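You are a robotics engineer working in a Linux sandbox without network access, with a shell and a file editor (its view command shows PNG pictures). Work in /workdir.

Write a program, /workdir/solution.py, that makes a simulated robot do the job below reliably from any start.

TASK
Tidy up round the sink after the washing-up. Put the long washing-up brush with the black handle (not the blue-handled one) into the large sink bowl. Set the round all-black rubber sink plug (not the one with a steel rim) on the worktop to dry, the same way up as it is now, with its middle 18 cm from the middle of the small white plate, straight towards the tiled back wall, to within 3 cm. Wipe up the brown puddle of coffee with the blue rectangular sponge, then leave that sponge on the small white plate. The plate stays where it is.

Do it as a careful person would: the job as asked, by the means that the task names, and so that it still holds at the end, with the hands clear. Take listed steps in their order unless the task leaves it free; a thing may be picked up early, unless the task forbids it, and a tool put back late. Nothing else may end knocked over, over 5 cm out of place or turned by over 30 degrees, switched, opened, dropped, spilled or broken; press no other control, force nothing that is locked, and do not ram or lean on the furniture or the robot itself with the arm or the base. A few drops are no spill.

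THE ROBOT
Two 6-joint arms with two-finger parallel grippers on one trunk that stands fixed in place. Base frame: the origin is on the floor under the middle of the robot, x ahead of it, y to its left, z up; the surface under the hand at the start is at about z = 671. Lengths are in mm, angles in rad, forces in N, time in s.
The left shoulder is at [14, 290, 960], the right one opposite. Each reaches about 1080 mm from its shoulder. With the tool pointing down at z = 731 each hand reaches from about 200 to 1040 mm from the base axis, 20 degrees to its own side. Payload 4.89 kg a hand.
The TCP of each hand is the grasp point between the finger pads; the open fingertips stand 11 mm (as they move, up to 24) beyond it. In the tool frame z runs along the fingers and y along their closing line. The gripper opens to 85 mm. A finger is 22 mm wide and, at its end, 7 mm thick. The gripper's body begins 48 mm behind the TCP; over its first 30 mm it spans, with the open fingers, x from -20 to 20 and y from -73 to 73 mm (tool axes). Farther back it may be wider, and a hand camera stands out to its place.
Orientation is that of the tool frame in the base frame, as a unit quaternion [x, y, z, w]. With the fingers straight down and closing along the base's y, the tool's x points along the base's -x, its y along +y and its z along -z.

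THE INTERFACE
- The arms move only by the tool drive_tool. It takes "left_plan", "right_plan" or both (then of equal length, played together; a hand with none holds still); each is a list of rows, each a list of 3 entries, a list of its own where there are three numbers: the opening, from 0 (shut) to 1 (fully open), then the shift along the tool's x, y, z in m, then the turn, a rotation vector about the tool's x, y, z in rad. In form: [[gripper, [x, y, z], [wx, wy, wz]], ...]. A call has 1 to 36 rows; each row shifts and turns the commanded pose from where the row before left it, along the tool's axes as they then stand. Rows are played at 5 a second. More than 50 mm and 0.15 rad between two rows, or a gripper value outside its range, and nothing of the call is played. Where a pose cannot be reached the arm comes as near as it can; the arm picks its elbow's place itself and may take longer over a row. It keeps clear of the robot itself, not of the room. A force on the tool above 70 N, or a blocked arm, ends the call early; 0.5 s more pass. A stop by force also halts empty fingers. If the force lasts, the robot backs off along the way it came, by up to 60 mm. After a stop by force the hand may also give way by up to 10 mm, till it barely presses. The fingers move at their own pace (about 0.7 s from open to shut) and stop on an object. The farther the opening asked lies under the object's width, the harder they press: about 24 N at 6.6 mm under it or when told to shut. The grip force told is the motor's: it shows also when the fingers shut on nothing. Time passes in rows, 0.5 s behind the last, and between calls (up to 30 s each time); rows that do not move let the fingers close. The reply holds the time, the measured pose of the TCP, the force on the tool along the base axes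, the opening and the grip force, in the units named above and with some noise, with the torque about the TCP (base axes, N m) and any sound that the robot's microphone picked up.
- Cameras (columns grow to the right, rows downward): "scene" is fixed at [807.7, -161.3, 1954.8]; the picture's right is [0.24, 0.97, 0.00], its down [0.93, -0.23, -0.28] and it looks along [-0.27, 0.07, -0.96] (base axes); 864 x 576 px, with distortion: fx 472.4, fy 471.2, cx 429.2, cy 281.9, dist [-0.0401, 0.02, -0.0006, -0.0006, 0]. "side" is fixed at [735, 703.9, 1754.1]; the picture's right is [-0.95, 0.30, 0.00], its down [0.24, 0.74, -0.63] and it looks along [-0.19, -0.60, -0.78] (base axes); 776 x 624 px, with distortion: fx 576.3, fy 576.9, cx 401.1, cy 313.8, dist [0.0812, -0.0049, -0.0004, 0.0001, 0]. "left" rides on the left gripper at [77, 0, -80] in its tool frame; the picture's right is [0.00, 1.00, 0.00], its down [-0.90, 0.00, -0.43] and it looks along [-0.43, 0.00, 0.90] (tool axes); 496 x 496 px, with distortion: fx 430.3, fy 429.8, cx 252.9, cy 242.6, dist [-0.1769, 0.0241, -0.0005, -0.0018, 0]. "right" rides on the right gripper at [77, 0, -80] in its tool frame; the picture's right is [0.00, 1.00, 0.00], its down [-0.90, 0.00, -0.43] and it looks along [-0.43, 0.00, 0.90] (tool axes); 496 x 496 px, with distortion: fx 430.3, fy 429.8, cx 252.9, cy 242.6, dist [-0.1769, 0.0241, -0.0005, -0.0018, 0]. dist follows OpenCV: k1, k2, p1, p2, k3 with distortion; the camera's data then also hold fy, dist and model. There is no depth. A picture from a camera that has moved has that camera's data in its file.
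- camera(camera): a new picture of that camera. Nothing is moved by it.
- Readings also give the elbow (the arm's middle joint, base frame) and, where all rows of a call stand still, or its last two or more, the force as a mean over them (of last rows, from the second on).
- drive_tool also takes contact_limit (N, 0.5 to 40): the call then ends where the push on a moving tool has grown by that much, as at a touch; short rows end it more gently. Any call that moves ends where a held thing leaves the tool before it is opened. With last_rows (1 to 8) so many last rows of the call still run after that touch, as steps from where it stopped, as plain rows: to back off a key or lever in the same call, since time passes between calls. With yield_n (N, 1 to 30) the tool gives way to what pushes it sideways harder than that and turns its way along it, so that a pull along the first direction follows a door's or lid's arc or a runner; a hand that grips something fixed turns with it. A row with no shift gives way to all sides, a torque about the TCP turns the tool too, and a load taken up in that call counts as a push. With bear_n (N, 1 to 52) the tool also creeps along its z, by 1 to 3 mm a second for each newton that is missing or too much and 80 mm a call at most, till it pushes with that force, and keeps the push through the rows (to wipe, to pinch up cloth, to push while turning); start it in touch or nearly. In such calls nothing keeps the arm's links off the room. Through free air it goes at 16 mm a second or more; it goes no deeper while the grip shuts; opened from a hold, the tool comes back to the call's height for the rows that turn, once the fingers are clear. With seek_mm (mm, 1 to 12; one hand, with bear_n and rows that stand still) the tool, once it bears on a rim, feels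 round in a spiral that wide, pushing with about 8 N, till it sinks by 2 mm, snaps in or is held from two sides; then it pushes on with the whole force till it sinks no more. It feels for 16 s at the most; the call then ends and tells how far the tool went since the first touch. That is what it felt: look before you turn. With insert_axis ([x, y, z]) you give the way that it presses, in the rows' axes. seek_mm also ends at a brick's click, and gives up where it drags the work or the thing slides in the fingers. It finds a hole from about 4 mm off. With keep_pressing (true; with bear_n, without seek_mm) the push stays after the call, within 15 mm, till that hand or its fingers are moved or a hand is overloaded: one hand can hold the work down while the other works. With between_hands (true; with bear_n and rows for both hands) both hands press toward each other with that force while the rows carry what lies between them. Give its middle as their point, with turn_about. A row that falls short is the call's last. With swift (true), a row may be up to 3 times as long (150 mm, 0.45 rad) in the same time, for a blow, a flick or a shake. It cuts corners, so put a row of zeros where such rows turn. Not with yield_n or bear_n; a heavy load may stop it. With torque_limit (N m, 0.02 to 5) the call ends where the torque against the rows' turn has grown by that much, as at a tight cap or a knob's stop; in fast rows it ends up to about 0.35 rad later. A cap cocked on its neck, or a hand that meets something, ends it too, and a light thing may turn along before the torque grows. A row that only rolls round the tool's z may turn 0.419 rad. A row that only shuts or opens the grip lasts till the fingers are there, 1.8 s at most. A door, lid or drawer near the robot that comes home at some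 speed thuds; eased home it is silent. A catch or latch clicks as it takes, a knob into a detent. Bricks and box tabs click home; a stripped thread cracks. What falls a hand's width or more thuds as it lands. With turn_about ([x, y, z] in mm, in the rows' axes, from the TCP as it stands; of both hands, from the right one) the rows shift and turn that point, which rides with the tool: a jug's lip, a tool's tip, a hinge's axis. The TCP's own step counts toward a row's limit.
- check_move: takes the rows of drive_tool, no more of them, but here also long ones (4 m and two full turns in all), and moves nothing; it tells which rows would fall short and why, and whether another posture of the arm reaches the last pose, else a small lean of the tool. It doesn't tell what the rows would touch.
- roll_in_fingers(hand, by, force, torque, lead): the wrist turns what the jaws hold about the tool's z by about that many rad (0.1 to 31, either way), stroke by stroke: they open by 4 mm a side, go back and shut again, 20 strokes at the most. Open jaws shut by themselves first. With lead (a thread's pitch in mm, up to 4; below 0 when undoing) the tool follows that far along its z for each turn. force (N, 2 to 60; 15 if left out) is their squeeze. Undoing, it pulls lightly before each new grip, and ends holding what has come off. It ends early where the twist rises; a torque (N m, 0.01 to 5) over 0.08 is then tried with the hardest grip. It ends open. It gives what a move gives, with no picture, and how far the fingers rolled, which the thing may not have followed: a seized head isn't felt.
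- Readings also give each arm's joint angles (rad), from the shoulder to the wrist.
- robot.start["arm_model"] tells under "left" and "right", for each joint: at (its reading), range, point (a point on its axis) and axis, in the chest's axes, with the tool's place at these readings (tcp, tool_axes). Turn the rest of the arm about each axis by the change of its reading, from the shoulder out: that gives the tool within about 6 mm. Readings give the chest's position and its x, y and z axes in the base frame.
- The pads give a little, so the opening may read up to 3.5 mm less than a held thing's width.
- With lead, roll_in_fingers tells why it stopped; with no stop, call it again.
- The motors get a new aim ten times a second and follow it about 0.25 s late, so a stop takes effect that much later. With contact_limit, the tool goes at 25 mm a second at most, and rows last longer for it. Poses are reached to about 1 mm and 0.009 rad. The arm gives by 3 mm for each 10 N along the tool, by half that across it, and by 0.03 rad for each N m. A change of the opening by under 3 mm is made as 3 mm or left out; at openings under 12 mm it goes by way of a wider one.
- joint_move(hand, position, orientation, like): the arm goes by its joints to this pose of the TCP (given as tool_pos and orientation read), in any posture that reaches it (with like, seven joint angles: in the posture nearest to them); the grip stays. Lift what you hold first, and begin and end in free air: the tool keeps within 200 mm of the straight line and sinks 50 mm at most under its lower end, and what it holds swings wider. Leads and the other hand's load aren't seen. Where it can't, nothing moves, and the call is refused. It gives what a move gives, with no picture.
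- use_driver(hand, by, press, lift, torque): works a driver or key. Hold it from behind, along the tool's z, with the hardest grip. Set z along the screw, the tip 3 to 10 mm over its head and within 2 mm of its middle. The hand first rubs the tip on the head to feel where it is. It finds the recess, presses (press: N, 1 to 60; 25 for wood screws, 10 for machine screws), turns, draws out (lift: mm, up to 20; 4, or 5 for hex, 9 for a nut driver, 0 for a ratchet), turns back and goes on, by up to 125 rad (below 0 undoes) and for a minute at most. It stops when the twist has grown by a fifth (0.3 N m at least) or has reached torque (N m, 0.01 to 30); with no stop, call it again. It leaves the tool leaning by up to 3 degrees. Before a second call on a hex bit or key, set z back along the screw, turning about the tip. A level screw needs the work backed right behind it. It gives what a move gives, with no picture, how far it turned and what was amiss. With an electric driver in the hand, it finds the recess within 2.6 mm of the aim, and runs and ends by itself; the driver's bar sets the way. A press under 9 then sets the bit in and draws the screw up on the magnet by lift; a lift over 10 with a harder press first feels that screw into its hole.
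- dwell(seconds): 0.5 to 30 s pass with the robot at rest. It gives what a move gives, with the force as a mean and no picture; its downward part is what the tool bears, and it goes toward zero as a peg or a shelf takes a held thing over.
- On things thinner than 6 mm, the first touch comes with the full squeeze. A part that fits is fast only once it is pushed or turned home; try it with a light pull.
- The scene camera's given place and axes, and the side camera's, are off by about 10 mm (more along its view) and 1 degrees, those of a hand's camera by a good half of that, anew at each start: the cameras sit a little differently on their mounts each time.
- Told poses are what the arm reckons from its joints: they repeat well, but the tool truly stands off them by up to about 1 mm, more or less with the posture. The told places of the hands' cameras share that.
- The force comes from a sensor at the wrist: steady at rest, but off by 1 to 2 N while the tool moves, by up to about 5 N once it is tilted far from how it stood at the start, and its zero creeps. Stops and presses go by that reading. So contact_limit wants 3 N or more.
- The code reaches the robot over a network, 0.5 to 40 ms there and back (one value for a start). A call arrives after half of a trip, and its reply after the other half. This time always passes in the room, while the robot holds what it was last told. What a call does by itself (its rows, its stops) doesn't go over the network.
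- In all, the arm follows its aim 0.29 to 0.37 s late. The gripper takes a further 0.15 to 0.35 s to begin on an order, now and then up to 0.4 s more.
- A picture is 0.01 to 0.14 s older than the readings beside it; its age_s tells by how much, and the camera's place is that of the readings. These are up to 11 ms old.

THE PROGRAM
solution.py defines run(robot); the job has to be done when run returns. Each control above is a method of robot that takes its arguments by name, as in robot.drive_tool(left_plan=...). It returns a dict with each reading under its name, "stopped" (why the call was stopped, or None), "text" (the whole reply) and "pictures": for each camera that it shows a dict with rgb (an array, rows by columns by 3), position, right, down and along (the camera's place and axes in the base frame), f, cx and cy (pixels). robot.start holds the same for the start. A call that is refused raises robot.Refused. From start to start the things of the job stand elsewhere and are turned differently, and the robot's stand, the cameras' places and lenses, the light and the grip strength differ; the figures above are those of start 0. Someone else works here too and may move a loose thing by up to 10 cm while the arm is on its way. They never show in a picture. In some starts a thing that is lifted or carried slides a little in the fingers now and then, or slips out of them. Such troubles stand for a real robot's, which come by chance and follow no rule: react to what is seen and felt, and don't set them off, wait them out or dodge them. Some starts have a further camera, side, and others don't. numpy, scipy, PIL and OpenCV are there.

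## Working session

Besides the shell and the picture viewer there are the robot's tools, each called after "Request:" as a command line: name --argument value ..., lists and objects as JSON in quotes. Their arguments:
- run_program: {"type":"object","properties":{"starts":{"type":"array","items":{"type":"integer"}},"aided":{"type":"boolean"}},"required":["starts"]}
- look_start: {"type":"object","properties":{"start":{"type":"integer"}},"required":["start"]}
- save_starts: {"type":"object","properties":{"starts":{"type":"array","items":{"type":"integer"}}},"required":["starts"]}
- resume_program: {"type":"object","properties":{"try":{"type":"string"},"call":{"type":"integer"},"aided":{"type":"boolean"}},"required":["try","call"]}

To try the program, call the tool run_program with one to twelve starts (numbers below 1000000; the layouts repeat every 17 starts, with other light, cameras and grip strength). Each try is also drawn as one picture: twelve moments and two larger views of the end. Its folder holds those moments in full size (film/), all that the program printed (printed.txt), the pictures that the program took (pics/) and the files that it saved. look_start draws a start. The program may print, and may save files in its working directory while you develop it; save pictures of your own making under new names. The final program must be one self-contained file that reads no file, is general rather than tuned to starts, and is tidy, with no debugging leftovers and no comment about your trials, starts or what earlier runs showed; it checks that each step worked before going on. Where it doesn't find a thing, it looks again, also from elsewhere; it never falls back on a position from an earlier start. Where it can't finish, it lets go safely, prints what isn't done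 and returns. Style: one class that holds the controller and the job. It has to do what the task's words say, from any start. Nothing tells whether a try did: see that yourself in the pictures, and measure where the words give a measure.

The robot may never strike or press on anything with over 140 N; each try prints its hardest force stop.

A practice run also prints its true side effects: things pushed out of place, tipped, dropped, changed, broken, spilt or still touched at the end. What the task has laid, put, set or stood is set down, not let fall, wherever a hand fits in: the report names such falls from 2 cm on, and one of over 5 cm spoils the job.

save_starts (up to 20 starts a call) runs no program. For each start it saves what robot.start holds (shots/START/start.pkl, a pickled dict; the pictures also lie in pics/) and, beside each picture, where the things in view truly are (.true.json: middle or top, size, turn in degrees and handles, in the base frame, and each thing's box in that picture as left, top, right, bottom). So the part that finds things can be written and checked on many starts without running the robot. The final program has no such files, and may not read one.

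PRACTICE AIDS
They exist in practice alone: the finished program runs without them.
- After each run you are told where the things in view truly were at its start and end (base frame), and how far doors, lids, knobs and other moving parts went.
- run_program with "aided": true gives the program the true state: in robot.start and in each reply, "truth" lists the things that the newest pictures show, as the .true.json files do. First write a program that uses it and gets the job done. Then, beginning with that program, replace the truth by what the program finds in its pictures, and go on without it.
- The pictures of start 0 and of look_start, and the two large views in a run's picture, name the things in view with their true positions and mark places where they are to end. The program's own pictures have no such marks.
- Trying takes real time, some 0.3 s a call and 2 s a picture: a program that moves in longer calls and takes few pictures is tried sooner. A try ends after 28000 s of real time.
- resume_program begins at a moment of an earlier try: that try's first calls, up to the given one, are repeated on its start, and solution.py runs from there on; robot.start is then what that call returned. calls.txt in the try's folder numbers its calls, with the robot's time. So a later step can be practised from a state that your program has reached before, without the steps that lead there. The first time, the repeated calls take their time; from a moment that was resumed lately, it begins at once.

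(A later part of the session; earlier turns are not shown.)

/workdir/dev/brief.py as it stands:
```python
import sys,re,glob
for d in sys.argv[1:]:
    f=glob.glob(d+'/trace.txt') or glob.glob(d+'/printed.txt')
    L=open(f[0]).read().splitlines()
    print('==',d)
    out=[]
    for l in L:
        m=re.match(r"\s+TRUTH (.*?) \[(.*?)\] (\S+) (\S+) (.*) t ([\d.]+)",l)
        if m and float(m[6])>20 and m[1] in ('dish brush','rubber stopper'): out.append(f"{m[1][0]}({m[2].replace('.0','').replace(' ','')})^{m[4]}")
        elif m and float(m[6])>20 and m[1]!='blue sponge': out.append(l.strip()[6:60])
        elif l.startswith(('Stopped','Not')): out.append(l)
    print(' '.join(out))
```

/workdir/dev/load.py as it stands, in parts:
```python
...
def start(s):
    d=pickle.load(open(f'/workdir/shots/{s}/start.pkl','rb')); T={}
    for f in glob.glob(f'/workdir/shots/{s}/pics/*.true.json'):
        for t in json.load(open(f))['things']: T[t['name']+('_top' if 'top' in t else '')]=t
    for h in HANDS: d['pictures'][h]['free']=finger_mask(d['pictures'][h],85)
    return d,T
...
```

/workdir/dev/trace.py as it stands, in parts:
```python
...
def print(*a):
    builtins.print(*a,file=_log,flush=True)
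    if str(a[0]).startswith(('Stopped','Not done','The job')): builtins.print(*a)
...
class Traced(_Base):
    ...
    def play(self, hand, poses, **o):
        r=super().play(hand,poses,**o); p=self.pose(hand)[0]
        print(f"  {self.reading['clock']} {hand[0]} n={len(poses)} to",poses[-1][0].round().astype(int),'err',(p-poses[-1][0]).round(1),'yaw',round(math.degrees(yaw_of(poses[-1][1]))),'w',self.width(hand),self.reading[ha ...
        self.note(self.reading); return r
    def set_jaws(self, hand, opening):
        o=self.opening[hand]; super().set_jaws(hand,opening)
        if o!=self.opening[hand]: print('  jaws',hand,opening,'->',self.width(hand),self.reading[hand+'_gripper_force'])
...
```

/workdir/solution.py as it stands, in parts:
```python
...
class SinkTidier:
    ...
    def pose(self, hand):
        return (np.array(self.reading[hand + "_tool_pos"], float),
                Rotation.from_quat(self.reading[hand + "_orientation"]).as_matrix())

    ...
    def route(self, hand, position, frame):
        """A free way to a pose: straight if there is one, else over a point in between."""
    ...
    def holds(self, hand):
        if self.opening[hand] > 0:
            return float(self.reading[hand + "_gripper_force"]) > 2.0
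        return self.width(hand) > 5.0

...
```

Request:
run_program --starts '[17,18,19,20,21,22,23,24,25,26,27,28]' --aided true

```text
start 17: the program ran to its end; ended at 193 s after 108 calls; force stops 0; side effects: none; picture: runs/010_start17/film.png
truly, at the start (base frame, mm): dish brush middle [883.0, -188.0, 937.0], turned -90.0 degrees; large sink bowl top [550.0, -316.0, 667.0], turned -90.0 degrees; rubber stopper middle [895.0, -389.0, 924.0], turned -90.0 degrees; left worktop top [550.0, 320.0, 910.0], turned -90.0 degrees; blue sponge middle [380.0, 0.0, 923.0]; side plate top [451.0, 221.0, 916.0], turned -90.0 degrees; side plate middle [451.0, 221.0, 920.0], turned -90.0 degrees; tap spout middle [765.0, -543.0, 1259.0], turned to 0.0 degrees (shut -42.0, open 42.0); lid middle [814.0, -36.0, 1039.0], turned -50.0 degrees; tap lever middle [844.0, -594.0, 1027.0], turned to 0.0 degrees (shut 0.0, open 28.0); tap heat control middle [845.0, -588.0, 997.0], turned to 0.0 degrees (shut 0.0, open 60.0); rinse aid bottle middle [814.0, -36.0, 977.0], turned -50.0 degrees
truly, at the end (base frame, mm): dish brush middle [563.0, -313.0, 690.0], turned -88.0 degrees; large sink bowl top [550.0, -316.0, 667.0], turned -90.0 degrees; rubber stopper middle [634.0, 222.0, 924.0], turned -10.0 degrees; left worktop top [550.0, 320.0, 910.0], turned -90.0 degrees; blue sponge middle [450.0, 219.0, 929.0]; side plate top [451.0, 221.0, 916.0], turned -90.0 degrees; side plate middle [451.0, 221.0, 920.0], turned -90.0 degrees; tap spout middle [765.0, -543.0, 1259.0], turned to 0.0 degrees (shut -42.0, open 42.0)
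truly, parts that move: tap spout turns from -42 (shut) to 42 (open) degrees: 0 at the start, 0 to 0 on the way, 0 at the end; tap lever turns from 0 (shut) to 28 (open) degrees: 0 at the start, 0 to 0 on the way, 0 at the end; tap heat control turns from 0 (shut) to 60 (open) degrees: 0 at the start, 0 to 0 on the way, 0 at the end; top drawer slides from 0 (shut) to 477 (open) mm: 0 at the start, 0 to 0 on the way, 0 at the end; left sink cupboard door turns from 0 (shut) to 108 (open) degrees: 0 at the start, 0 to 0 on the way, 0 at the end; second drawer slides from 0 (shut) to 477 (open) mm: 0 at the start, 0 to 0 on the way, 0 at the end
The job is done.

start 18: the program ran to its end; ended at 193 s after 112 calls; force stops 0; side effects: none; picture: runs/010_start18/film.png
truly, at the start (base frame, mm): dish brush middle [933.0, -138.0, 937.0], turned -90.0 degrees; large sink bowl top [600.0, -266.0, 667.0], turned -90.0 degrees; rubber stopper middle [945.0, -339.0, 924.0], turned -90.0 degrees; left worktop top [600.0, 370.0, 910.0], turned -90.0 degrees; blue sponge middle [430.0, 50.0, 923.0]; side plate top [428.0, 221.0, 916.0], turned -90.0 degrees; side plate middle [428.0, 221.0, 920.0], turned -90.0 degrees; tap spout middle [815.0, -493.0, 1259.0], turned to 0.0 degrees (shut -42.0, open 42.0); lid middle [864.0, 14.0, 1039.0], turned -50.0 degrees
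truly, at the end (base frame, mm): dish brush middle [611.0, -261.0, 690.0], turned -88.0 degrees; large sink bowl top [600.0, -266.0, 667.0], turned -90.0 degrees; rubber stopper middle [610.0, 218.0, 924.0], turned -8.0 degrees; left worktop top [600.0, 370.0, 910.0], turned -90.0 degrees; blue sponge middle [429.0, 219.0, 929.0]; side plate top [428.0, 221.0, 916.0], turned -90.0 degrees; side plate middle [428.0, 221.0, 920.0], turned -90.0 degrees
truly, parts that move: tap spout turns from -42 (shut) to 42 (open) degrees: 0 at the start, 0 to 0 on the way, 0 at the end; tap lever turns from 0 (shut) to 28 (open) degrees: 0 at the start, 0 to 0 on the way, 0 at the end; tap heat control turns from 0 (shut) to 60 (open) degrees: 0 at the start, 0 to 0 on the way, 0 at the end
The job is done.

start 19: the program ran to its end; ended at 190 s after 108 calls; force stops 0; side effects: none; picture: runs/010_start19/film.png
truly, at the start (base frame, mm): dish brush middle [833.0, -138.0, 937.0], turned -90.0 degrees; large sink bowl top [500.0, -266.0, 667.0], turned -90.0 degrees; rubber stopper middle [845.0, -339.0, 924.0], turned -90.0 degrees; left worktop top [500.0, 370.0, 910.0], turned -90.0 degrees; blue sponge middle [330.0, 50.0, 923.0]; side plate top [435.0, 317.0, 916.0], turned -90.0 degrees; side plate middle [435.0, 317.0, 920.0], turned -90.0 degrees; lid middle [764.0, 14.0, 1039.0], turned -50.0 degrees; tap spout middle [715.0, -493.0, 1259.0], turned to 0.0 degrees (shut -42.0, open 42.0); rinse aid bottle middle [764.0, 14.0, 977.0], turned -50.0 degrees; kitchen roll middle [810.0, 570.0, 1025.0], turned -90.0 degrees; brush dish middle [821.0, -20.0, 922.0], turned -90.0 degrees; tap lever middle [794.0, -544.0, 1027.0], turned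 to 0.0 degrees (shut 0.0, open 28.0); tap heat control middle [795.0, -538.0, 997.0], turned to 0.0 degrees (shut 0.0, open 60.0); straw brush middle [857.0, -127.0, 913.0], turned -87.0 degrees
truly, at the end (base frame, mm): dish brush middle [510.0, -262.0, 690.0], turned -89.0 degrees; large sink bowl top [500.0, -266.0, 667.0], turned -90.0 degrees; rubber stopper middle [617.0, 318.0, 924.0], turned -8.0 degrees; left worktop top [500.0, 370.0, 910.0], turned -90.0 degrees; blue sponge middle [435.0, 316.0, 929.0]; side plate top [435.0, 317.0, 916.0], turned -90.0 degrees; side plate middle [435.0, 317.0, 920.0], turned -90.0 degrees; tap spout middle [715.0, -493.0, 1259.0], turned to 0.0 degrees (shut -42.0, open 42.0)
truly, parts that move: tap spout turns from -42 (shut) to 42 (open) degrees: 0 at the start, 0 to 0 on the way, 0 at the end; tap lever turns from 0 (shut) to 28 (open) degrees: 0 at the start, 0 to 0 on the way, 0 at the end; tap heat control turns from 0 (shut) to 60 (open) degrees: 0 at the start, 0 to 0 on the way, 0 at the end
The job is done.

start 20: the program ran to its end; ended at 193 s after 108 calls; force stops 0; side effects: none; picture: runs/010_start20/film.png
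truly, at the start (base frame, mm): dish brush middle [833.0, -188.0, 937.0], turned -90.0 degrees; large sink bowl top [500.0, -316.0, 667.0], turned -90.0 degrees; rubber stopper middle [845.0, -389.0, 924.0], turned -90.0 degrees; left worktop top [500.0, 320.0, 910.0], turned -90.0 degrees; blue sponge middle [330.0, 0.0, 923.0]; side plate top [526.0, 400.0, 916.0], turned -90.0 degrees; side plate middle [526.0, 400.0, 920.0], turned -90.0 degrees; lid middle [764.0, -36.0, 1039.0], turned -50.0 degrees; tap spout middle [715.0, -543.0, 1259.0], turned to 0.0 degrees (shut -42.0, open 42.0); rinse aid bottle middle [764.0, -36.0, 977.0], turned -50.0 degrees; brush dish middle [821.0, -70.0, 922.0], turned -90.0 degrees
truly, at the end (base frame, mm): dish brush middle [515.0, -310.0, 690.0], turned -89.0 degrees; large sink bowl top [500.0, -316.0, 667.0], turned -90.0 degrees; rubber stopper middle [710.0, 400.0, 924.0], turned -8.0 degrees; left worktop top [500.0, 320.0, 910.0], turned -90.0 degrees; blue sponge middle [526.0, 397.0, 929.0]; side plate top [526.0, 400.0, 916.0], turned -90.0 degrees; side plate middle [526.0, 400.0, 920.0], turned -90.0 degrees; tap spout middle [715.0, -543.0, 1259.0], turned to 0.0 degrees (shut -42.0, open 42.0)
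truly, parts that move: tap spout turns from -42 (shut) to 42 (open) degrees: 0 at the start, 0 to 0 on the way, 0 at the end; tap lever turns from 0 (shut) to 28 (open) degrees: 0 at the start, 0 to 0 on the way, 0 at the end; tap heat control turns from 0 (shut) to 60 (open) degrees: 0 at the start, 0 to 0 on the way, 0 at the end
The job is done.

start 21: the program ran to its end; ended at 221 s after 123 calls; force stops 0; side effects: none; picture: runs/010_start21/film.png
truly, at the start (base frame, mm): dish brush middle [883.0, -138.0, 937.0], turned -90.0 degrees; large sink bowl top [550.0, -266.0, 667.0], turned -90.0 degrees; rubber stopper middle [895.0, -339.0, 924.0], turned -90.0 degrees; left worktop top [550.0, 370.0, 910.0], turned -90.0 degrees; blue sponge middle [380.0, 50.0, 923.0]; side plate top [506.0, 431.0, 916.0], turned -90.0 degrees; side plate middle [506.0, 431.0, 920.0], turned -90.0 degrees; kitchen roll middle [860.0, 570.0, 1025.0], turned -90.0 degrees; lid middle [814.0, 14.0, 1039.0], turned -50.0 degrees; rinse aid bottle middle [814.0, 14.0, 977.0], turned -50.0 degrees
truly, at the end (base frame, mm): dish brush middle [563.0, -263.0, 690.0], turned -88.0 degrees; large sink bowl top [550.0, -266.0, 667.0], turned -90.0 degrees; rubber stopper middle [686.0, 429.0, 924.0], turned 6.0 degrees; left worktop top [550.0, 370.0, 910.0], turned -90.0 degrees; blue sponge middle [505.0, 430.0, 929.0]; side plate top [506.0, 431.0, 916.0], turned -90.0 degrees; side plate middle [506.0, 431.0, 920.0], turned -90.0 degrees; tap spout middle [765.0, -492.0, 1259.0], turned to 0.0 degrees (shut -42.0, open 42.0)
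truly, parts that move: tap spout turns from -42 (shut) to 42 (open) degrees: 0 at the start, 0 to 0 on the way, 0 at the end; tap lever turns from 0 (shut) to 28 (open) degrees: 0 at the start, 0 to 0 on the way, 0 at the end; tap heat control turns from 0 (shut) to 60 (open) degrees: 0 at the start, 0 to 0 on the way, 0 at the end
The job is done.

start 22: the program ran to its end; ended at 197 s after 109 calls; force stops 0; side effects: none; picture: runs/010_start22/film.png
truly, at the start (base frame, mm): dish brush middle [883.0, -138.0, 937.0], turned -90.0 degrees; large sink bowl top [550.0, -266.0, 667.0], turned -90.0 degrees; rubber stopper middle [895.0, -339.0, 924.0], turned -90.0 degrees; left worktop top [550.0, 370.0, 910.0], turned -90.0 degrees; blue sponge middle [380.0, 50.0, 923.0]; side plate top [456.0, 438.0, 916.0], turned -90.0 degrees; side plate middle [456.0, 438.0, 920.0], turned -90.0 degrees; tap spout middle [765.0, -493.0, 1259.0], turned to 0.0 degrees (shut -42.0, open 42.0); lid middle [814.0, 14.0, 1039.0], turned -50.0 degrees; kitchen roll middle [860.0, 570.0, 1025.0], turned -90.0 degrees; rinse aid bottle middle [814.0, 14.0, 977.0], turned -50.0 degrees
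truly, at the end (base frame, mm): dish brush middle [564.0, -263.0, 690.0], turned -85.0 degrees; large sink bowl top [550.0, -266.0, 667.0], turned -90.0 degrees; rubber stopper middle [637.0, 439.0, 924.0], turned -4.0 degrees; left worktop top [550.0, 370.0, 910.0], turned -90.0 degrees; blue sponge middle [456.0, 437.0, 929.0]; side plate top [456.0, 438.0, 916.0], turned -90.0 degrees; side plate middle [456.0, 438.0, 920.0], turned -90.0 degrees; tap spout middle [765.0, -493.0, 1259.0], turned to 0.0 degrees (shut -42.0, open 42.0)
truly, parts that move: tap spout turns from -42 (shut) to 42 (open) degrees: 0 at the start, 0 to 0 on the way, 0 at the end; tap lever turns from 0 (shut) to 28 (open) degrees: 0 at the start, 0 to 0 on the way, 0 at the end; tap heat control turns from 0 (shut) to 60 (open) degrees: 0 at the start, 0 to 0 on the way, 0 at the end
The job is done.

start 23: the program ran to its end; ended at 227 s after 126 calls; force stops 0; side effects: none; picture: runs/010_start23/film.png
truly, at the start (base frame, mm): dish brush middle [883.0, -88.0, 937.0], turned -90.0 degrees; large sink bowl top [550.0, -216.0, 667.0], turned -90.0 degrees; rubber stopper middle [895.0, -289.0, 924.0], turned -90.0 degrees; left worktop top [550.0, 420.0, 910.0], turned -90.0 degrees; blue sponge middle [380.0, 100.0, 923.0]; side plate top [488.0, 559.0, 916.0], turned -90.0 degrees; lid middle [814.0, 64.0, 1039.0], turned -50.0 degrees; rinse aid bottle middle [814.0, 64.0, 977.0], turned -50.0 degrees; tap spout middle [765.0, -442.0, 1259.0], turned to 0.0 degrees (shut -42.0, open 42.0); brush dish middle [871.0, 30.0, 922.0], turned -90.0 degrees; side plate middle [488.0, 559.0, 920.0], turned -90.0 degrees; straw brush middle [907.0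, -76.0, 913.0], turned -87.0 degrees
truly, at the end (base frame, mm): dish brush middle [545.0, -223.0, 691.0], turned -83.0 degrees; large sink bowl top [550.0, -216.0, 667.0], turned -90.0 degrees; rubber stopper middle [669.0, 557.0, 924.0], turned 33.0 degrees; left worktop top [550.0, 420.0, 910.0], turned -90.0 degrees; blue sponge middle [488.0, 557.0, 929.0]; side plate top [488.0, 559.0, 916.0], turned -90.0 degrees; side plate middle [488.0, 559.0, 920.0], turned -90.0 degrees; tap spout middle [765.0, -442.0, 1259.0], turned to 0.0 degrees (shut -42.0, open 42.0)
truly, parts that move: tap spout turns from -42 (shut) to 42 (open) degrees: 0 at the start, 0 to 0 on the way, 0 at the end; top drawer slides from 0 (shut) to 477 (open) mm: 0 at the start, 0 to 0 on the way, 0 at the end; tap lever turns from 0 (shut) to 28 (open) degrees: 0 at the start, 0 to 0 on the way, 0 at the end; tap heat control turns from 0 (shut) to 60 (open) degrees: 0 at the start, 0 to 0 on the way, 0 at the end; second drawer slides from 0 (shut) to 477 (open) mm: 0 at the start, 0 to 0 on the way, 0 at the end
The job is done.

start 24: the program ran to its end; ended at 196 s after 109 calls; force stops 0; side effects: none; picture: runs/010_start24/film.png
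truly, at the start (base frame, mm): dish brush middle [883.0, -138.0, 937.0], turned -90.0 degrees; large sink bowl top [550.0, -266.0, 667.0], turned -90.0 degrees; rubber stopper middle [895.0, -339.0, 924.0], turned -90.0 degrees; left worktop top [550.0, 370.0, 910.0], turned -90.0 degrees; blue sponge middle [380.0, 50.0, 923.0]; side plate top [405.0, 391.0, 916.0], turned -90.0 degrees; side plate middle [405.0, 391.0, 920.0], turned -90.0 degrees; lid middle [814.0, 14.0, 1039.0], turned -50.0 degrees; rinse aid bottle middle [814.0, 14.0, 977.0], turned -50.0 degrees; tap spout middle [765.0, -492.0, 1259.0], turned to 0.0 degrees (shut -42.0, open 42.0); top drawer middle [563.0, 332.0, 780.0], slid to 0.0 (shut 0.0, open 477.0); brush dish middle [871.0, -20.0, 922.0], turned -90.0 degrees
truly, at the end (base frame, mm): dish brush middle [565.0, -259.0, 690.0], turned -89.0 degrees; large sink bowl top [550.0, -266.0, 667.0], turned -90.0 degrees; rubber stopper middle [588.0, 392.0, 924.0], turned -8.0 degrees; left worktop top [550.0, 370.0, 910.0], turned -90.0 degrees; blue sponge middle [406.0, 391.0, 929.0]; side plate top [405.0, 391.0, 916.0], turned -90.0 degrees; side plate middle [405.0, 391.0, 920.0], turned -90.0 degrees; tap spout middle [765.0, -492.0, 1259.0], turned to 0.0 degrees (shut -42.0, open 42.0)
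truly, parts that move: tap spout turns from -42 (shut) to 42 (open) degrees: 0 at the start, 0 to 0 on the way, 0 at the end; top drawer slides from 0 (shut) to 477 (open) mm: 0 at the start, 0 to 0 on the way, 0 at the end; tap lever turns from 0 (shut) to 28 (open) degrees: 0 at the start, 0 to 0 on the way, 0 at the end; tap heat control turns from 0 (shut) to 60 (open) degrees: 0 at the start, 0 to 0 on the way, 0 at the end; second drawer slides from 0 (shut) to 477 (open) mm: 0 at the start, 0 to 0 on the way, 0 at the end
The job is done.

start 25: the program ran to its end; ended at 195 s after 108 calls; force stops 0; side effects: none; picture: runs/010_start25/film.png
truly, at the start (base frame, mm): dish brush middle [883.0, -188.0, 937.0], turned -90.0 degrees; large sink bowl top [550.0, -316.0, 667.0], turned -90.0 degrees; rubber stopper middle [895.0, -389.0, 924.0], turned -90.0 degrees; left worktop top [550.0, 320.0, 910.0], turned -90.0 degrees; blue sponge middle [380.0, 0.0, 923.0]; side plate top [476.0, 397.0, 916.0], turned -90.0 degrees; side plate middle [476.0, 397.0, 920.0], turned -90.0 degrees; lid middle [814.0, -36.0, 1039.0], turned -50.0 degrees; kitchen roll middle [860.0, 520.0, 1025.0], turned -90.0 degrees; rinse aid bottle middle [814.0, -36.0, 977.0], turned -50.0 degrees; tap spout middle [765.0, -543.0, 1259.0], turned to 0.0 degrees (shut -42.0, open 42.0); brush dish middle [871.0, -70.0, 922.0], turned -90.0 degrees; straw brush middle [907.0, -177.0, 913.0], turned -87.0 degrees; pan brush middle [924.0, -120.0, 922.0], turned -89.0 degrees
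truly, at the end (base frame, mm): dish brush middle [563.0, -310.0, 690.0], turned -89.0 degrees; large sink bowl top [550.0, -316.0, 667.0], turned -90.0 degrees; rubber stopper middle [657.0, 398.0, 924.0], turned -3.0 degrees; left worktop top [550.0, 320.0, 910.0], turned -90.0 degrees; blue sponge middle [475.0, 397.0, 929.0]; side plate top [476.0, 397.0, 916.0], turned -90.0 degrees; side plate middle [476.0, 397.0, 920.0], turned -90.0 degrees; tap spout middle [765.0, -543.0, 1259.0], turned to 0.0 degrees (shut -42.0, open 42.0)
truly, parts that move: tap spout turns from -42 (shut) to 42 (open) degrees: 0 at the start, 0 to 0 on the way, 0 at the end; tap lever turns from 0 (shut) to 28 (open) degrees: 0 at the start, 0 to 0 on the way, 0 at the end; tap heat control turns from 0 (shut) to 60 (open) degrees: 0 at the start, 0 to 0 on the way, 0 at the end; left sink cupboard door turns from 0 (shut) to 108 (open) degrees: 0 at the start, 0 to 0 on the way, 0 at the end; second drawer slides from 0 (shut) to 477 (open) mm: 0 at the start, 0 to 0 on the way, 0 at the end
The job is done.

start 26: the program ran to its end; ended at 193 s after 108 calls; force stops 0; side effects: none; picture: runs/010_start26/film.png
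truly, at the start (base frame, mm): dish brush middle [883.0, -188.0, 937.0], turned -90.0 degrees; large sink bowl top [550.0, -316.0, 667.0], turned -90.0 degrees; rubber stopper middle [895.0, -389.0, 924.0], turned -90.0 degrees; left worktop top [550.0, 320.0, 910.0], turned -90.0 degrees; blue sponge middle [380.0, 0.0, 923.0]; side plate top [414.0, 442.0, 916.0], turned -90.0 degrees; side plate middle [414.0, 442.0, 920.0], turned -90.0 degrees; lid middle [814.0, -36.0, 1039.0], turned -50.0 degrees; top drawer middle [563.0, 282.0, 780.0], slid to 0.0 (shut 0.0, open 477.0); rinse aid bottle middle [814.0, -36.0, 977.0], turned -50.0 degrees; tap spout middle [765.0, -543.0, 1259.0], turned to 0.0 degrees (shut -42.0, open 42.0)
truly, at the end (base frame, mm): dish brush middle [562.0, -310.0, 690.0], turned -88.0 degrees; large sink bowl top [550.0, -316.0, 667.0], turned -90.0 degrees; rubber stopper middle [596.0, 443.0, 924.0], turned 0.0 degrees; left worktop top [550.0, 320.0, 910.0], turned -90.0 degrees; blue sponge middle [414.0, 440.0, 929.0]; side plate top [414.0, 442.0, 916.0], turned -90.0 degrees; side plate middle [414.0, 442.0, 920.0], turned -90.0 degrees; tap spout middle [765.0, -543.0, 1259.0], turned to 0.0 degrees (shut -42.0, open 42.0)
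truly, parts that move: top drawer slides from 0 (shut) to 477 (open) mm: 0 at the start, 0 to 0 on the way, 0 at the end; tap spout turns from -42 (shut) to 42 (open) degrees: 0 at the start, 0 to 0 on the way, 0 at the end; tap lever turns from 0 (shut) to 28 (open) degrees: 0 at the start, 0 to 0 on the way, 0 at the end; tap heat control turns from 0 (shut) to 60 (open) degrees: 0 at the start, 0 to 0 on the way, 0 at the end; second drawer slides from 0 (shut) to 477 (open) mm: 0 at the start, 0 to 0 on the way, 0 at the end
The job is done.

start 27: the program ran to its end; ended at 180 s after 108 calls; force stops 0; side effects: none; picture: runs/010_start27/film.png
truly, at the start (base frame, mm): dish brush middle [883.0, -188.0, 937.0], turned -90.0 degrees; large sink bowl top [550.0, -316.0, 667.0], turned -90.0 degrees; rubber stopper middle [895.0, -389.0, 924.0], turned -90.0 degrees; left worktop top [550.0, 320.0, 910.0], turned -90.0 degrees; blue sponge middle [380.0, 0.0, 923.0]; side plate top [410.0, 229.0, 916.0], turned -90.0 degrees; side plate middle [410.0, 229.0, 920.0], turned -90.0 degrees; tap spout middle [765.0, -543.0, 1259.0], turned to 0.0 degrees (shut -42.0, open 42.0); lid middle [814.0, -36.0, 1039.0], turned -50.0 degrees; rinse aid bottle middle [814.0, -36.0, 977.0], turned -50.0 degrees; top drawer middle [563.0, 282.0, 780.0], slid to 0.0 (shut 0.0, open 477.0); straw brush middle [907.0, -177.0, 913.0], turned -87.0 degrees; tap lever middle [844.0, -594.0, 1027.0], turned to 0.0 degrees (shut 0.0, open 28.0); brush dish middle [871.0, -70.0, 922.0], turned -90.0 degrees
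truly, at the end (base frame, mm): dish brush middle [563.0, -310.0, 690.0], turned -87.0 degrees; large sink bowl top [550.0, -316.0, 667.0], turned -90.0 degrees; rubber stopper middle [593.0, 229.0, 924.0], turned -7.0 degrees; left worktop top [550.0, 320.0, 910.0], turned -90.0 degrees; blue sponge middle [411.0, 231.0, 929.0]; side plate top [410.0, 229.0, 916.0], turned -90.0 degrees; side plate middle [410.0, 229.0, 920.0], turned -90.0 degrees; tap spout middle [765.0, -543.0, 1259.0], turned to 0.0 degrees (shut -42.0, open 42.0)
truly, parts that move: tap spout turns from -42 (shut) to 42 (open) degrees: 0 at the start, 0 to 0 on the way, 0 at the end; top drawer slides from 0 (shut) to 477 (open) mm: 0 at the start, 0 to 0 on the way, 0 at the end; tap lever turns from 0 (shut) to 28 (open) degrees: 0 at the start, 0 to 0 on the way, 0 at the end; tap heat control turns from 0 (shut) to 60 (open) degrees: 0 at the start, 0 to 0 on the way, 0 at the end
The job is done.

start 28: the program ran to its end; ended at 196 s after 108 calls; force stops 0; side effects: none; picture: runs/010_start28/film.png
truly, at the start (base frame, mm): dish brush middle [883.0, -188.0, 937.0], turned -90.0 degrees; large sink bowl top [550.0, -316.0, 667.0], turned -90.0 degrees; rubber stopper middle [895.0, -389.0, 924.0], turned -90.0 degrees; left worktop top [550.0, 320.0, 910.0], turned -90.0 degrees; blue sponge middle [380.0, 0.0, 923.0]; side plate top [431.0, 458.0, 916.0], turned -90.0 degrees; side plate middle [431.0, 458.0, 920.0], turned -90.0 degrees; lid middle [814.0, -36.0, 1039.0], turned -50.0 degrees; tap spout middle [765.0, -543.0, 1259.0], turned to 0.0 degrees (shut -42.0, open 42.0); rinse aid bottle middle [814.0, -36.0, 977.0], turned -50.0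 degrees
truly, at the end (base frame, mm): dish brush middle [564.0, -312.0, 690.0], turned -86.0 degrees; large sink bowl top [550.0, -316.0, 667.0], turned -90.0 degrees; rubber stopper middle [613.0, 459.0, 924.0], turned 0.0 degrees; left worktop top [550.0, 320.0, 910.0], turned -90.0 degrees; blue sponge middle [431.0, 458.0, 929.0]; side plate top [431.0, 458.0, 916.0], turned -90.0 degrees; side plate middle [431.0, 458.0, 920.0], turned -90.0 degrees; tap spout middle [765.0, -543.0, 1259.0], turned to 0.0 degrees (shut -42.0, open 42.0)
truly, parts that move: tap spout turns from -42 (shut) to 42 (open) degrees: 0 at the start, 0 to 0 on the way, 0 at the end; tap lever turns from 0 (shut) to 28 (open) degrees: 0 at the start, 0 to 0 on the way, 0 at the end; tap heat control turns from 0 (shut) to 60 (open) degrees: 0 at the start, 0 to 0 on the way, 0 at the end; left sink cupboard door turns from 0 (shut) to 108 (open) degrees: 0 at the start, 0 to 0 on the way, 0 at the end; second drawer slides from 0 (shut) to 477 (open) mm: 0 at the start, 0 to 0 on the way, 0 at the end
The job is done.
```

```bash
cd /workdir; python dev/brief.py runs/010_*; cat runs/010_start23/trace.txt | sed -n '28,62p' | cut -c1-170
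```

```text
== runs/010_start17
d(878,-190,977)^1 d(841,-255,1002)^1 d(569,-314,983)^31 d(570,-314,771)^31 d(569,-313,701)^30 d(563,-313,690)^1 r(888,-386,971)^2 r(814,-385,996)^2 r(634,221,969)^2 r(634,222,925)^2
== runs/010_start18
d(931,-139,977)^1 d(877,-193,1002)^1 d(621,-263,984)^33 d(620,-263,771)^36 d(620,-261,702)^36 d(611,-261,690)^1 r(941,-336,970)^1 r(876,-298,995)^1 r(609,218,970)^4 r(609,218,926)^4
== runs/010_start19
d(829,-139,977)^1 d(776,-193,1002)^1 d(519,-263,984)^32 d(519,-263,771)^32 d(518,-262,701)^31 d(510,-262,690)^1 r(839,-336,970)^1 r(785,-283,995)^1 r(617,317,968)^1 r(617,318,925)^3
== runs/010_start20
d(829,-190,977)^1 d(791,-255,1002)^1 d(519,-313,982)^31 d(518,-312,770)^31 d(519,-311,700)^29 d(515,-310,690)^1 r(840,-387,971)^3 r(765,-387,997)^3 r(710,400,974)^4 r(709,400,926)^4
== runs/010_start21
d(880,-140,977)^1 d(843,-204,1002)^1 d(570,-264,987)^32 d(569,-265,770)^32 d(569,-263,701)^32 d(563,-263,690)^1 r(890,-336,970)^1 r(825,-298,995)^1 r(686,119,970)^3 r(687,118,925)^3 r(682,119,971)^3 r(685,429,970)^3 r(685,429,925)^3
== runs/010_start22
d(879,-139,977)^1 d(825,-192,1002)^1 d(570,-264,985)^32 d(570,-264,771)^32 d(570,-262,701)^31 d(564,-263,690)^1 r(890,-336,971)^3 r(825,-299,996)^3 r(637,439,973)^4 r(637,439,926)^4
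== runs/010_start23
d(887,-88,957)^17 d(888,-163,983)^17 d(566,-218,963)^52 d(567,-219,750)^52 d(566,-217,704)^54 d(545,-223,691)^0 r(890,-287,971)^2 r(815,-287,996)^2 r(678,166,971)^2 r(678,166,925)^2 r(673,169,972)^3 r(669,558,970)^3 r(669,558,925)^3
== runs/010_start24
d(879,-139,977)^1 d(826,-192,1001)^1 d(570,-261,982)^32 d(570,-261,770)^32 d(570,-260,701)^30 d(565,-259,690)^1 r(890,-336,969)^1 r(825,-299,994)^1 r(589,391,974)^5 r(589,391,926)^5
== runs/010_start25
d(879,-190,977)^1 d(826,-242,1002)^1 d(568,-311,979)^31 d(568,-312,769)^31 d(568,-310,700)^29 d(563,-310,690)^1 r(889,-386,971)^3 r(814,-386,996)^3 r(657,398,971)^3 r(657,398,925)^3
== runs/010_start26
d(880,-189,977)^2 d(843,-255,1002)^2 d(570,-313,982)^33 d(570,-312,771)^33 d(569,-310,701)^32 d(562,-310,690)^1 r(891,-387,971)^3 r(815,-387,996)^3 r(596,443,972)^3 r(596,443,925)^3
== runs/010_start27
d(880,-190,978)^1 d(842,-255,1002)^1 d(570,-312,989)^32 d(570,-311,772)^32 d(570,-310,701)^31 d(563,-310,690)^1 r(890,-386,970)^2 r(815,-386,996)^2 r(593,229,967)^2 r(592,229,925)^2
== runs/010_start28
d(879,-190,977)^1 d(842,-254,1002)^2 d(570,-312,982)^32 d(571,-314,771)^32 d(570,-311,701)^30 d(564,-312,690)^1 r(891,-387,970)^3 r(815,-387,994)^3 r(613,459,968)^3 r(613,459,925)^3
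  shot 9 right ['look', 'survey']
right mount [ 0.8  2.3 -5.4] [-0.   -0.68  0.39]
left mount [-0.9 -0.8  8.6] [ 0.35 -0.26 -0.36]
bowl [ 630.6 -214.6    0. ] 0.01
  41.2 r n=16 to [ 776 -164 1200] err [-0.4 -0.  -0.4] yaw 0 w 85.1 0.1 F [-0.1, -0.4, 0.6] gap 48   
  shot 10 right ['look', 'find']
  FOUND brush [ 8.8900e+02 -1.4569e+02  9.4041e+02  1.8100e+00  4.0000e-02]
  47.3 r n=19 to [ 774 -154 1063] err [ 0.9 -0.3  0.2] yaw 102 w 85.1 0.0 F [0.6, -0.3, 0.7] gap 37   
  shot 11 right ['measure_brush', 'pick_brush']
  48.7 r n=3 to [ 827 -142 1040] err [-1.  -0.2  0. ] yaw 102 w 85.1 0.0 F [0.7, -0.1, 0.9] gap 32   
  shot 12 right ['measure_brush', 'pick_brush']
  FIT measure_brush brush ([890.35, -145.71, 937.96, 1.89, 0.16], 1.65)
  jaws right 36.0 -> 36.0 0.1
  52.4 r n=3 to [850 -99 986] err [-0.9 -0.8 -0.9] yaw 103 w 36.0 0.0 F [0.8, -0.2, 1.1] gap 45   
  shot 13 right ['is_at', 'go_in']
  FIT is_at brush ([887.3, -148.16, 945.91, 1.89, 0.16], 0.9)
  55.8 r n=12 to [872 -91 947] err [-0.4  0.5  0.8] yaw 103 w 36.0 0.0 F [0.7, -1.0, 0.7] gap 22 {'contact_limit': 5}  
  jaws right 0.0 -> 12.5 39.1
  58.8 r n=4 to [868 -92 988] err [ 0.3  0.4 -0.8] yaw 103 w 12.9 38.9 F [1.1, -0.6, -0.7] gap -15   
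   TRUTH dish brush [887.0, -88.0, 957.0] -88.0 17 [915.0, 1000.0] t 58.8
  60.5 r n=4 to [ 868 -167 1012] err [0.5 0.  0.4] yaw 103 w 12.9 38.8 F [0.9, -0.7, 0.2] gap 17   
   TRUTH dish brush [888.0, -163.0, 983.0] -88.0 17 [940.0, 1025.0] t 60.5
  63.6 r n=11 to [ 566 -215 1000] err [ 0.4 -1.5 -1. ] yaw 105 w 12.5 38.9 F [0.1, 0.3, -0.6] gap 81   
   TRUTH dish brush [566.0, -218.0, 963.0] -80.0 52 [883.0, 1043.0] t 63.6
  65.9 r n=8 to [ 566 -216  786] err [ 0.2 -1.1 -0.5] yaw 105 w 12.5 38.6 F [0.9, 0.0, -0.6] gap 44   
   TRUTH dish brush [567.0, -219.0, 750.0] -80.0 52 [670.0, 830.0] t 65.9
  69.2 r n=25 to [ 566 -216  686] err [ 0.6 -0.9 54.6] yaw 105 w 12.5 38.8 F [0.6, 0.1, 1.8] gap 27 {'contact_limit': 4} STOP stopped in row 14 (right hand): the force on
   TRUTH dish brush [566.0, -217.0, 704.0] -80.0 54 [640.0, 768.0] t 69.2
  70.3 r n=14 to [ 566 -216  686] err [ 0.7 -0.8 54.6] yaw 105 w 12.5 39.0 F [0.6, 0.2, 1.3] gap 27 {'contact_limit': 9} STOP stopped in row 3 (right hand): the force on 
  71.5 r n=14 to [ 566 -216  686] err [ 0.9 -0.7 54.5] yaw 105 w 12.5 38.5 F [1.0, 0.2, 1.3] gap 27 {'contact_limit': 14} STOP stopped in row 3 (right hand): the force on
  jaws right 45.0 -> 45.2 0.0
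  jaws right 85.0 -> 85.1 0.0
  78.6 r n=17 to [ 506 -217 1048] err [ 0.9 -1.2  0.2] yaw 0 w 85.1 0.1 F [-0.3, 0.3, -0.7] gap 160   
   TRUTH dish brush [545.0, -223.0, 691.0] -83.0 0 [666.0, 716.0] t 78.6
  shot 14 right ['look', 'find']
```

```bash
cd /workdir; cat dev/brief.py; for r in runs/00[6-9]_* runs/010_*; do f=$r/trace.txt; [ -f $f ] || f=$r/printed.txt; echo -n "$(basename $r): "; grep "TRUTH blue" $f | head -2 | awk '{printf "%s%s%s ", $4,$5,$6}'; grep -c "TRUTH side" $f | tr '\n' ' '; grep -c "TRUTH \(lid\|pan\|brush dish\)" $f; done
```

```text
import sys,re,glob
for d in sys.argv[1:]:
    f=glob.glob(d+'/trace.txt') or glob.glob(d+'/printed.txt')
    L=open(f[0]).read().splitlines()
    print('==',d)
    out=[]
    for l in L:
        m=re.match(r"\s+TRUTH (.*?) \[(.*?)\] (\S+) (\S+) (.*) t ([\d.]+)",l)
        if m and float(m[6])>20 and m[1] in ('dish brush','rubber stopper'): out.append(f"{m[1][0]}({m[2].replace('.0','').replace(' ','')})^{m[4]}")
        elif m and float(m[6])>20 and m[1]!='blue sponge': out.append(l.strip()[6:60])
        elif l.startswith(('Stopped','Not')): out.append(l)
    print(' '.join(out))
006_start1: [430.0,50.0,923.0] [430.0,51.0,966.0] 1 3
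007_start2: [330.0,50.0,923.0] [330.0,50.0,966.0] 1 3
007_start3: [330.0,0.0,923.0] [330.0,-1.0,967.0] 1 3
007_start4: [380.0,50.0,923.0] 1 3
007_start5: [380.0,50.0,923.0] [379.0,50.0,967.0] 1 3
007_start6: [380.0,100.0,923.0] [380.0,100.0,965.0] 1 3
007_start7: [380.0,50.0,923.0] [380.0,50.0,966.0] 1 3
008_start10: [380.0,0.0,923.0] [380.0,-1.0,966.0] 1 3
008_start11: [380.0,0.0,923.0] [380.0,1.0,966.0] 1 3
008_start12: [430.0,50.0,923.0] [430.0,49.0,966.0] 1 3
008_start13: [380.0,50.0,923.0] [380.0,51.0,967.0] 1 3
008_start14: [380.0,0.0,923.0] [379.0,0.0,966.0] 1 3
008_start15: [380.0,100.0,923.0] [379.0,100.0,967.0] 1 3
008_start8: [380.0,0.0,923.0] [379.0,0.0,967.0] 1 3
008_start9: [380.0,0.0,923.0] [381.0,2.0,966.0] 1 3
009_start16: [380.0,100.0,923.0] [379.0,101.0,962.0] 1 3
009_start4: [380.0,50.0,923.0] [379.0,50.0,963.0] 1 3
010_start17: [380.0,0.0,923.0] [380.0,-1.0,963.0] 1 3
010_start18: [430.0,50.0,923.0] [430.0,49.0,963.0] 1 3
010_start19: [330.0,50.0,923.0] [329.0,50.0,963.0] 1 3
010_start20: [330.0,0.0,923.0] [330.0,1.0,963.0] 1 3
010_start21: [380.0,50.0,923.0] [379.0,51.0,964.0] 1 3
010_start22: [380.0,50.0,923.0] [380.0,50.0,962.0] 1 3
010_start23: [380.0,100.0,923.0] [380.0,99.0,962.0] 1 3
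010_start24: [380.0,50.0,923.0] [380.0,51.0,963.0] 1 3
010_start25: [380.0,0.0,923.0] [380.0,0.0,964.0] 1 3
010_start26: [380.0,0.0,923.0] [380.0,0.0,963.0] 1 3
010_start27: [380.0,0.0,923.0] [380.0,1.0,962.0] 1 3
010_start28: [380.0,0.0,923.0] [380.0,1.0,962.0] 1 3
```

```bash
cd /workdir; f=runs/007_start5/trace.txt; [ -f $f ] || f=runs/007_start5/printed.txt; grep -n -B7 -A8 "STOP.*\(left the\|slip\|leaves\|lost\)" $f | cut -c1-260 | head -50; echo; f=runs/008_start9/trace.txt; grep -n -B5 -A8 "STOP.*\(left the\|slip\|leaves\|lost\)" $f | cut -c1-260 | head -40; python dev/brief.py runs/007_* runs/008_* | cut -c1-330
```

```text
69-  shot 18 right ['pick_plug', 'put_plug_behind_plate']
70-  106.4 r n=9 to [ 856 -318  942] err [0.6 0.8 0.4] yaw 61 w 28.0 0.0 F [2.5, 0.3, -0.1] gap 28 {'contact_limit': 5}  
71-  jaws right 0.0 -> 13.6 42.0
72-  109.8 r n=4 to [ 851 -315  987] err [-0.5  0.4  0. ] yaw 61 w 13.6 41.7 F [1.8, 0.5, -1.0] gap 12   
73-   TRUTH rubber stopper [890.0, -336.0, 972.0] -89.0 4 [954.0, 990.0] t 109.8
74-  111.5 r n=4 to [ 785 -277 1012] err [-0.2 -0.3 -0.2] yaw 61 w 13.6 41.6 F [2.7, 0.4, -1.2] gap 46   
75-   TRUTH rubber stopper [825.0, -298.0, 997.0] -89.0 4 [979.0, 1015.0] t 111.5
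76:  116.3 r n=33 to [611 401 987] err [ -27.2 -235.8   28.5] yaw 146 w 0.0 32.6 F [1.6, 0.3, 0.0] gap 62  STOP stopped in row 20 (right hand): the held thing left the tool; the commanded pose is now the measured one 
77-   TRUTH rubber stopper [553.0, 124.0, 924.0] -145.0 0 [910.0, 938.0] t 116.3
78-  jaws right 28.0 -> 28.0 0.2
79-  121.9 r n=18 to [ 390 -300 1210] err [-0.8  0.6  0.8] yaw 0 w 28.0 0.1 F [0.4, 0.3, -0.4] gap 257   
80-  124.7 l n=10 to [ 552  165 1194] err [-0.3 -0.  -0.6] yaw 0 w 85.3 0.1 F [0.0, -1.1, 0.8] gap 283   
81-  shot 19 left ['look', 'search']
82-  128.2 l n=14 to [ 483  166 1048] err [0.2 0.3 0.2] yaw 59 w 85.3 0.1 F [0.2, -2.3, 0.8] gap 116   
83-  shot 20 left ['pick_plug', 'put_plug_behind_plate']
84-  jaws left 28.0 -> 28.0 0.0

38-  jaws right 36.0 -> 36.4 0.2
39-  50.9 r n=3 to [ 851 -198  986] err [-0.  -0.2  0.2] yaw 102 w 36.4 0.0 F [0.2, 0.0, -0.4] gap 42   
40-  shot 13 right ['pick_brush', 'put_brush_in_bowl']
41-  54.0 r n=12 to [ 874 -191  948] err [-0.   0.  -0.3] yaw 102 w 36.4 0.2 F [0.0, 0.4, -0.5] gap 20 {'contact_limit': 5}  
42-  jaws right 0.0 -> 12.4 32.7
43:  57.2 r n=4 to [ 870 -192  988] err [-0.4 -0.3  0.5] yaw 102 w 0.0 24.5 F [0.2, 0.6, -1.0] gap -11  STOP stopped in row 4 (right hand): the held thing left the tool; the commanded pose is now the measured one 
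44-  jaws right 45.0 -> 45.2 0.0
45-  jaws right 85.0 -> 85.2 0.1
46-  64.7 r n=19 to [ 784 -207 1182] err [ 0.   0.5 -0.1] yaw 0 w 85.2 0.0 F [0.4, 0.0, -0.7] gap 99   
47-  shot 14 right ['look', 'search']
48-  69.3 r n=19 to [ 779 -250 1058] err [-0.  -0.3  0. ] yaw 103 w 85.2 0.1 F [0.3, 1.2, -0.4] gap 51   
49-  shot 15 right ['measure_brush', 'pick_brush']
50-  70.7 r n=3 to [ 831 -236 1036] err [0.3 0.2 0.1] yaw 103 w 85.2 0.1 F [0.1, 0.1, -0.2] gap 29   
51-  shot 16 right ['measure_brush', 'pick_brush']
== runs/007_start2
d(831,-139,978)^3 d(832,-214,1003)^3 d(503,-265,968)^3 d(503,-265,741)^3 d(504,-265,692)^2 r(841,-338,970)^0 r(776,-301,994)^0 r(613,317,972)^1 r(613,317,925)^2
== runs/007_start3
d(832,-189,978)^2 d(831,-264,1002)^3 d(505,-313,969)^3 d(505,-313,741)^3 d(505,-313,692)^2 r(840,-386,969)^0 r(775,-349,994)^0 r(709,400,970)^1 r(709,401,925)^2
== runs/007_start4
d(888,-138,960)^16 d(888,-213,985)^16 d(548,-264,952)^17 d(549,-266,722)^25 d(550,-265,699)^24 d(558,-266,691)^1 r(891,-336,971)^3 r(825,-299,996)^3 Stopped: the way to the plate is barred. Not done: set the plug behind the plate; wipe up the coffee; leave the sponge on the plate r(391,-332,1174)^26
== runs/007_start5
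d(880,-139,977)^2 d(880,-214,1002)^2 d(555,-265,969)^3 d(555,-266,740)^5 d(554,-265,693)^5 r(890,-336,972)^4 r(825,-298,997)^4 r(553,124,924)^0 r(547,127,972)^4 r(636,437,973)^4 r(635,437,926)^4
== runs/007_start6
d(881,-89,978)^3 d(880,-164,1003)^3 d(555,-215,970)^3 d(555,-214,740)^3 d(555,-215,692)^2 r(890,-286,970)^2 r(818,-267,995)^2 r(684,167,970)^2 r(684,167,925)^2 r(679,169,969)^1 r(669,558,970)^1 r(671,558,925)^1
== runs/007_start7
d(881,-140,978)^3 d(881,-214,1002)^3 d(556,-266,969)^3 d(555,-265,741)^3 d(555,-266,692)^2 r(889,-335,958)^14 r(824,-298,983)^14 r(584,391,956)^14 r(584,392,930)^13 r(586,394,925)^2
== runs/008_start10
d(880,-189,977)^2 d(880,-264,1002)^2 d(553,-314,968)^3 d(553,-314,741)^3 d(553,-313,692)^2 r(890,-386,970)^2 r(818,-367,996)^2 r(590,229,970)^2 r(590,229,925)^2
== runs/008_start11
d(881,-190,977)^2 d(881,-264,1002)^2 d(554,-314,969)^3 d(554,-313,741)^3 d(555,-313,692)^2 r(891,-386,970)^0 r(827,-349,995)^0 r(612,459,965)^0 r(612,459,924)^1
== runs/008_start12
d(930,-140,978)^2 d(930,-214,1003)^2 d(606,-264,969)^9 d(606,-264,740)^9 d(606,-263,694)^8 r(941,-336,970)^3 r(876,-299,995)^3 r(688,420,972)^5 r(688,420,926)^5
== runs/008_start13
d(881,-139,977)^2 d(880,-214,1003)^2 d(555,-265,967)^12 d(556,-266,740)^12 d(556,-265,698)^10 d(555,-265,691)^2 r(890,-337,970)^0 r(825,-301,995)^0 r(679,118,972)^4 r(679,119,926)^4 r(673,121,969)^0 r(693,488,971)^1 r(693,487,925)^2
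== runs/008_start14
d(880,-190,978)^2 d(880,-265,1003)^2 d(556,-314,970)^4 d(556,-314,741)^4 d(556,-313,692)^2 r(890,-386,970)^0 r(817,-367,995)^0 r(600,283,971)^2 r(600,283,925)^3
== runs/008_start15
d(881,-89,977)^2 d(881,-164,1003)^2 d(555,-216,970)^3 d(554,-217,740)^3 d(555,-215,691)^2 r(890,-285,970)^1 r(825,-248,995)^1 r(680,167,970)^1 r(681,167,925)^1 r(674,170,962)^10 r(687,479,962)^9 r(689,480,925)^1
== runs/008_start8
d(881,-189,978)^2 d(880,-264,1003)^2 d(553,-314,969)^3 d(554,-315,740)^3 d(553,-314,692)^2 r(890,-386,969)^0 r(818,-367,994)^0 r(657,397,969)^1 r(657,397,925)^3
== runs/008_start9
d(883,-188,977)^3 d(864,-261,1002)^3 d(554,-314,969)^3 d(554,-314,740)^3 d(554,-314,692)^2 r(891,-386,972)^4 r(818,-366,997)^4 r(598,442,968)^4 r(599,442,926)^4
```

```bash
cd /workdir; cat > dev/faults.py <<'E'


FAULTS = FAULT_LIST
_B2 = SinkTidier
class Faulty(_B2):
    def __init__(self, robot):
        super().__init__(robot)
        import random
        rnd = random.Random(int(np.asarray(robot.start['pictures']['scene']['rgb']).sum()))
        self.faults = [(n, rnd.uniform(a, b)) for n, a, b in FAULTS]
        print('FAULTS', self.faults)
    def carry(self, hand, position, frame):
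        import sys
        who = sys._getframe(1).f_code.co_name
        for f in self.faults:
            if f[0] in who and self.holds(hand):
                self.faults.remove(f)
                poses = self.route(hand, position, frame)
                n = max(1, round(f[1] * len(poses)))
                o = self.opening[hand]
                if n > 2: self.play(hand, poses[:n - 2])
                self.opening[hand] = 30.0 if o == 0 else 85.0
                self.play(hand, poses[max(0, n - 2):n + 2])
                self.set_jaws(hand, o)
                self.reading = self.robot.dwell(seconds=1.0)
                print('  INJECTED drop', f, self.pose(hand)[0].round())
                return False
        return super().carry(hand, position, frame)
SinkTidier = Faulty
E
cat > dev/mk.sh <<'E'
#!/bin/bash
cd /workdir
if [ -z "$1" ]; then cat src/*.py dev/trace.py > solution.py
else (cat src/*.py dev/trace.py; sed "s/FAULT_LIST/$1/" dev/faults.py) > solution.py; fi
python -c "import ast;ast.parse(open('solution.py').read())"
E
chmod +x dev/mk.sh; dev/mk.sh "[('put_brush',0.05,0.9),('put_plug',0.05,0.45)]"; tail -30 solution.py | head -5
```

```text
SinkTidier = Traced


FAULTS = [('put_brush',0.05,0.9),('put_plug',0.05,0.45)]
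_B2 = SinkTidier
```

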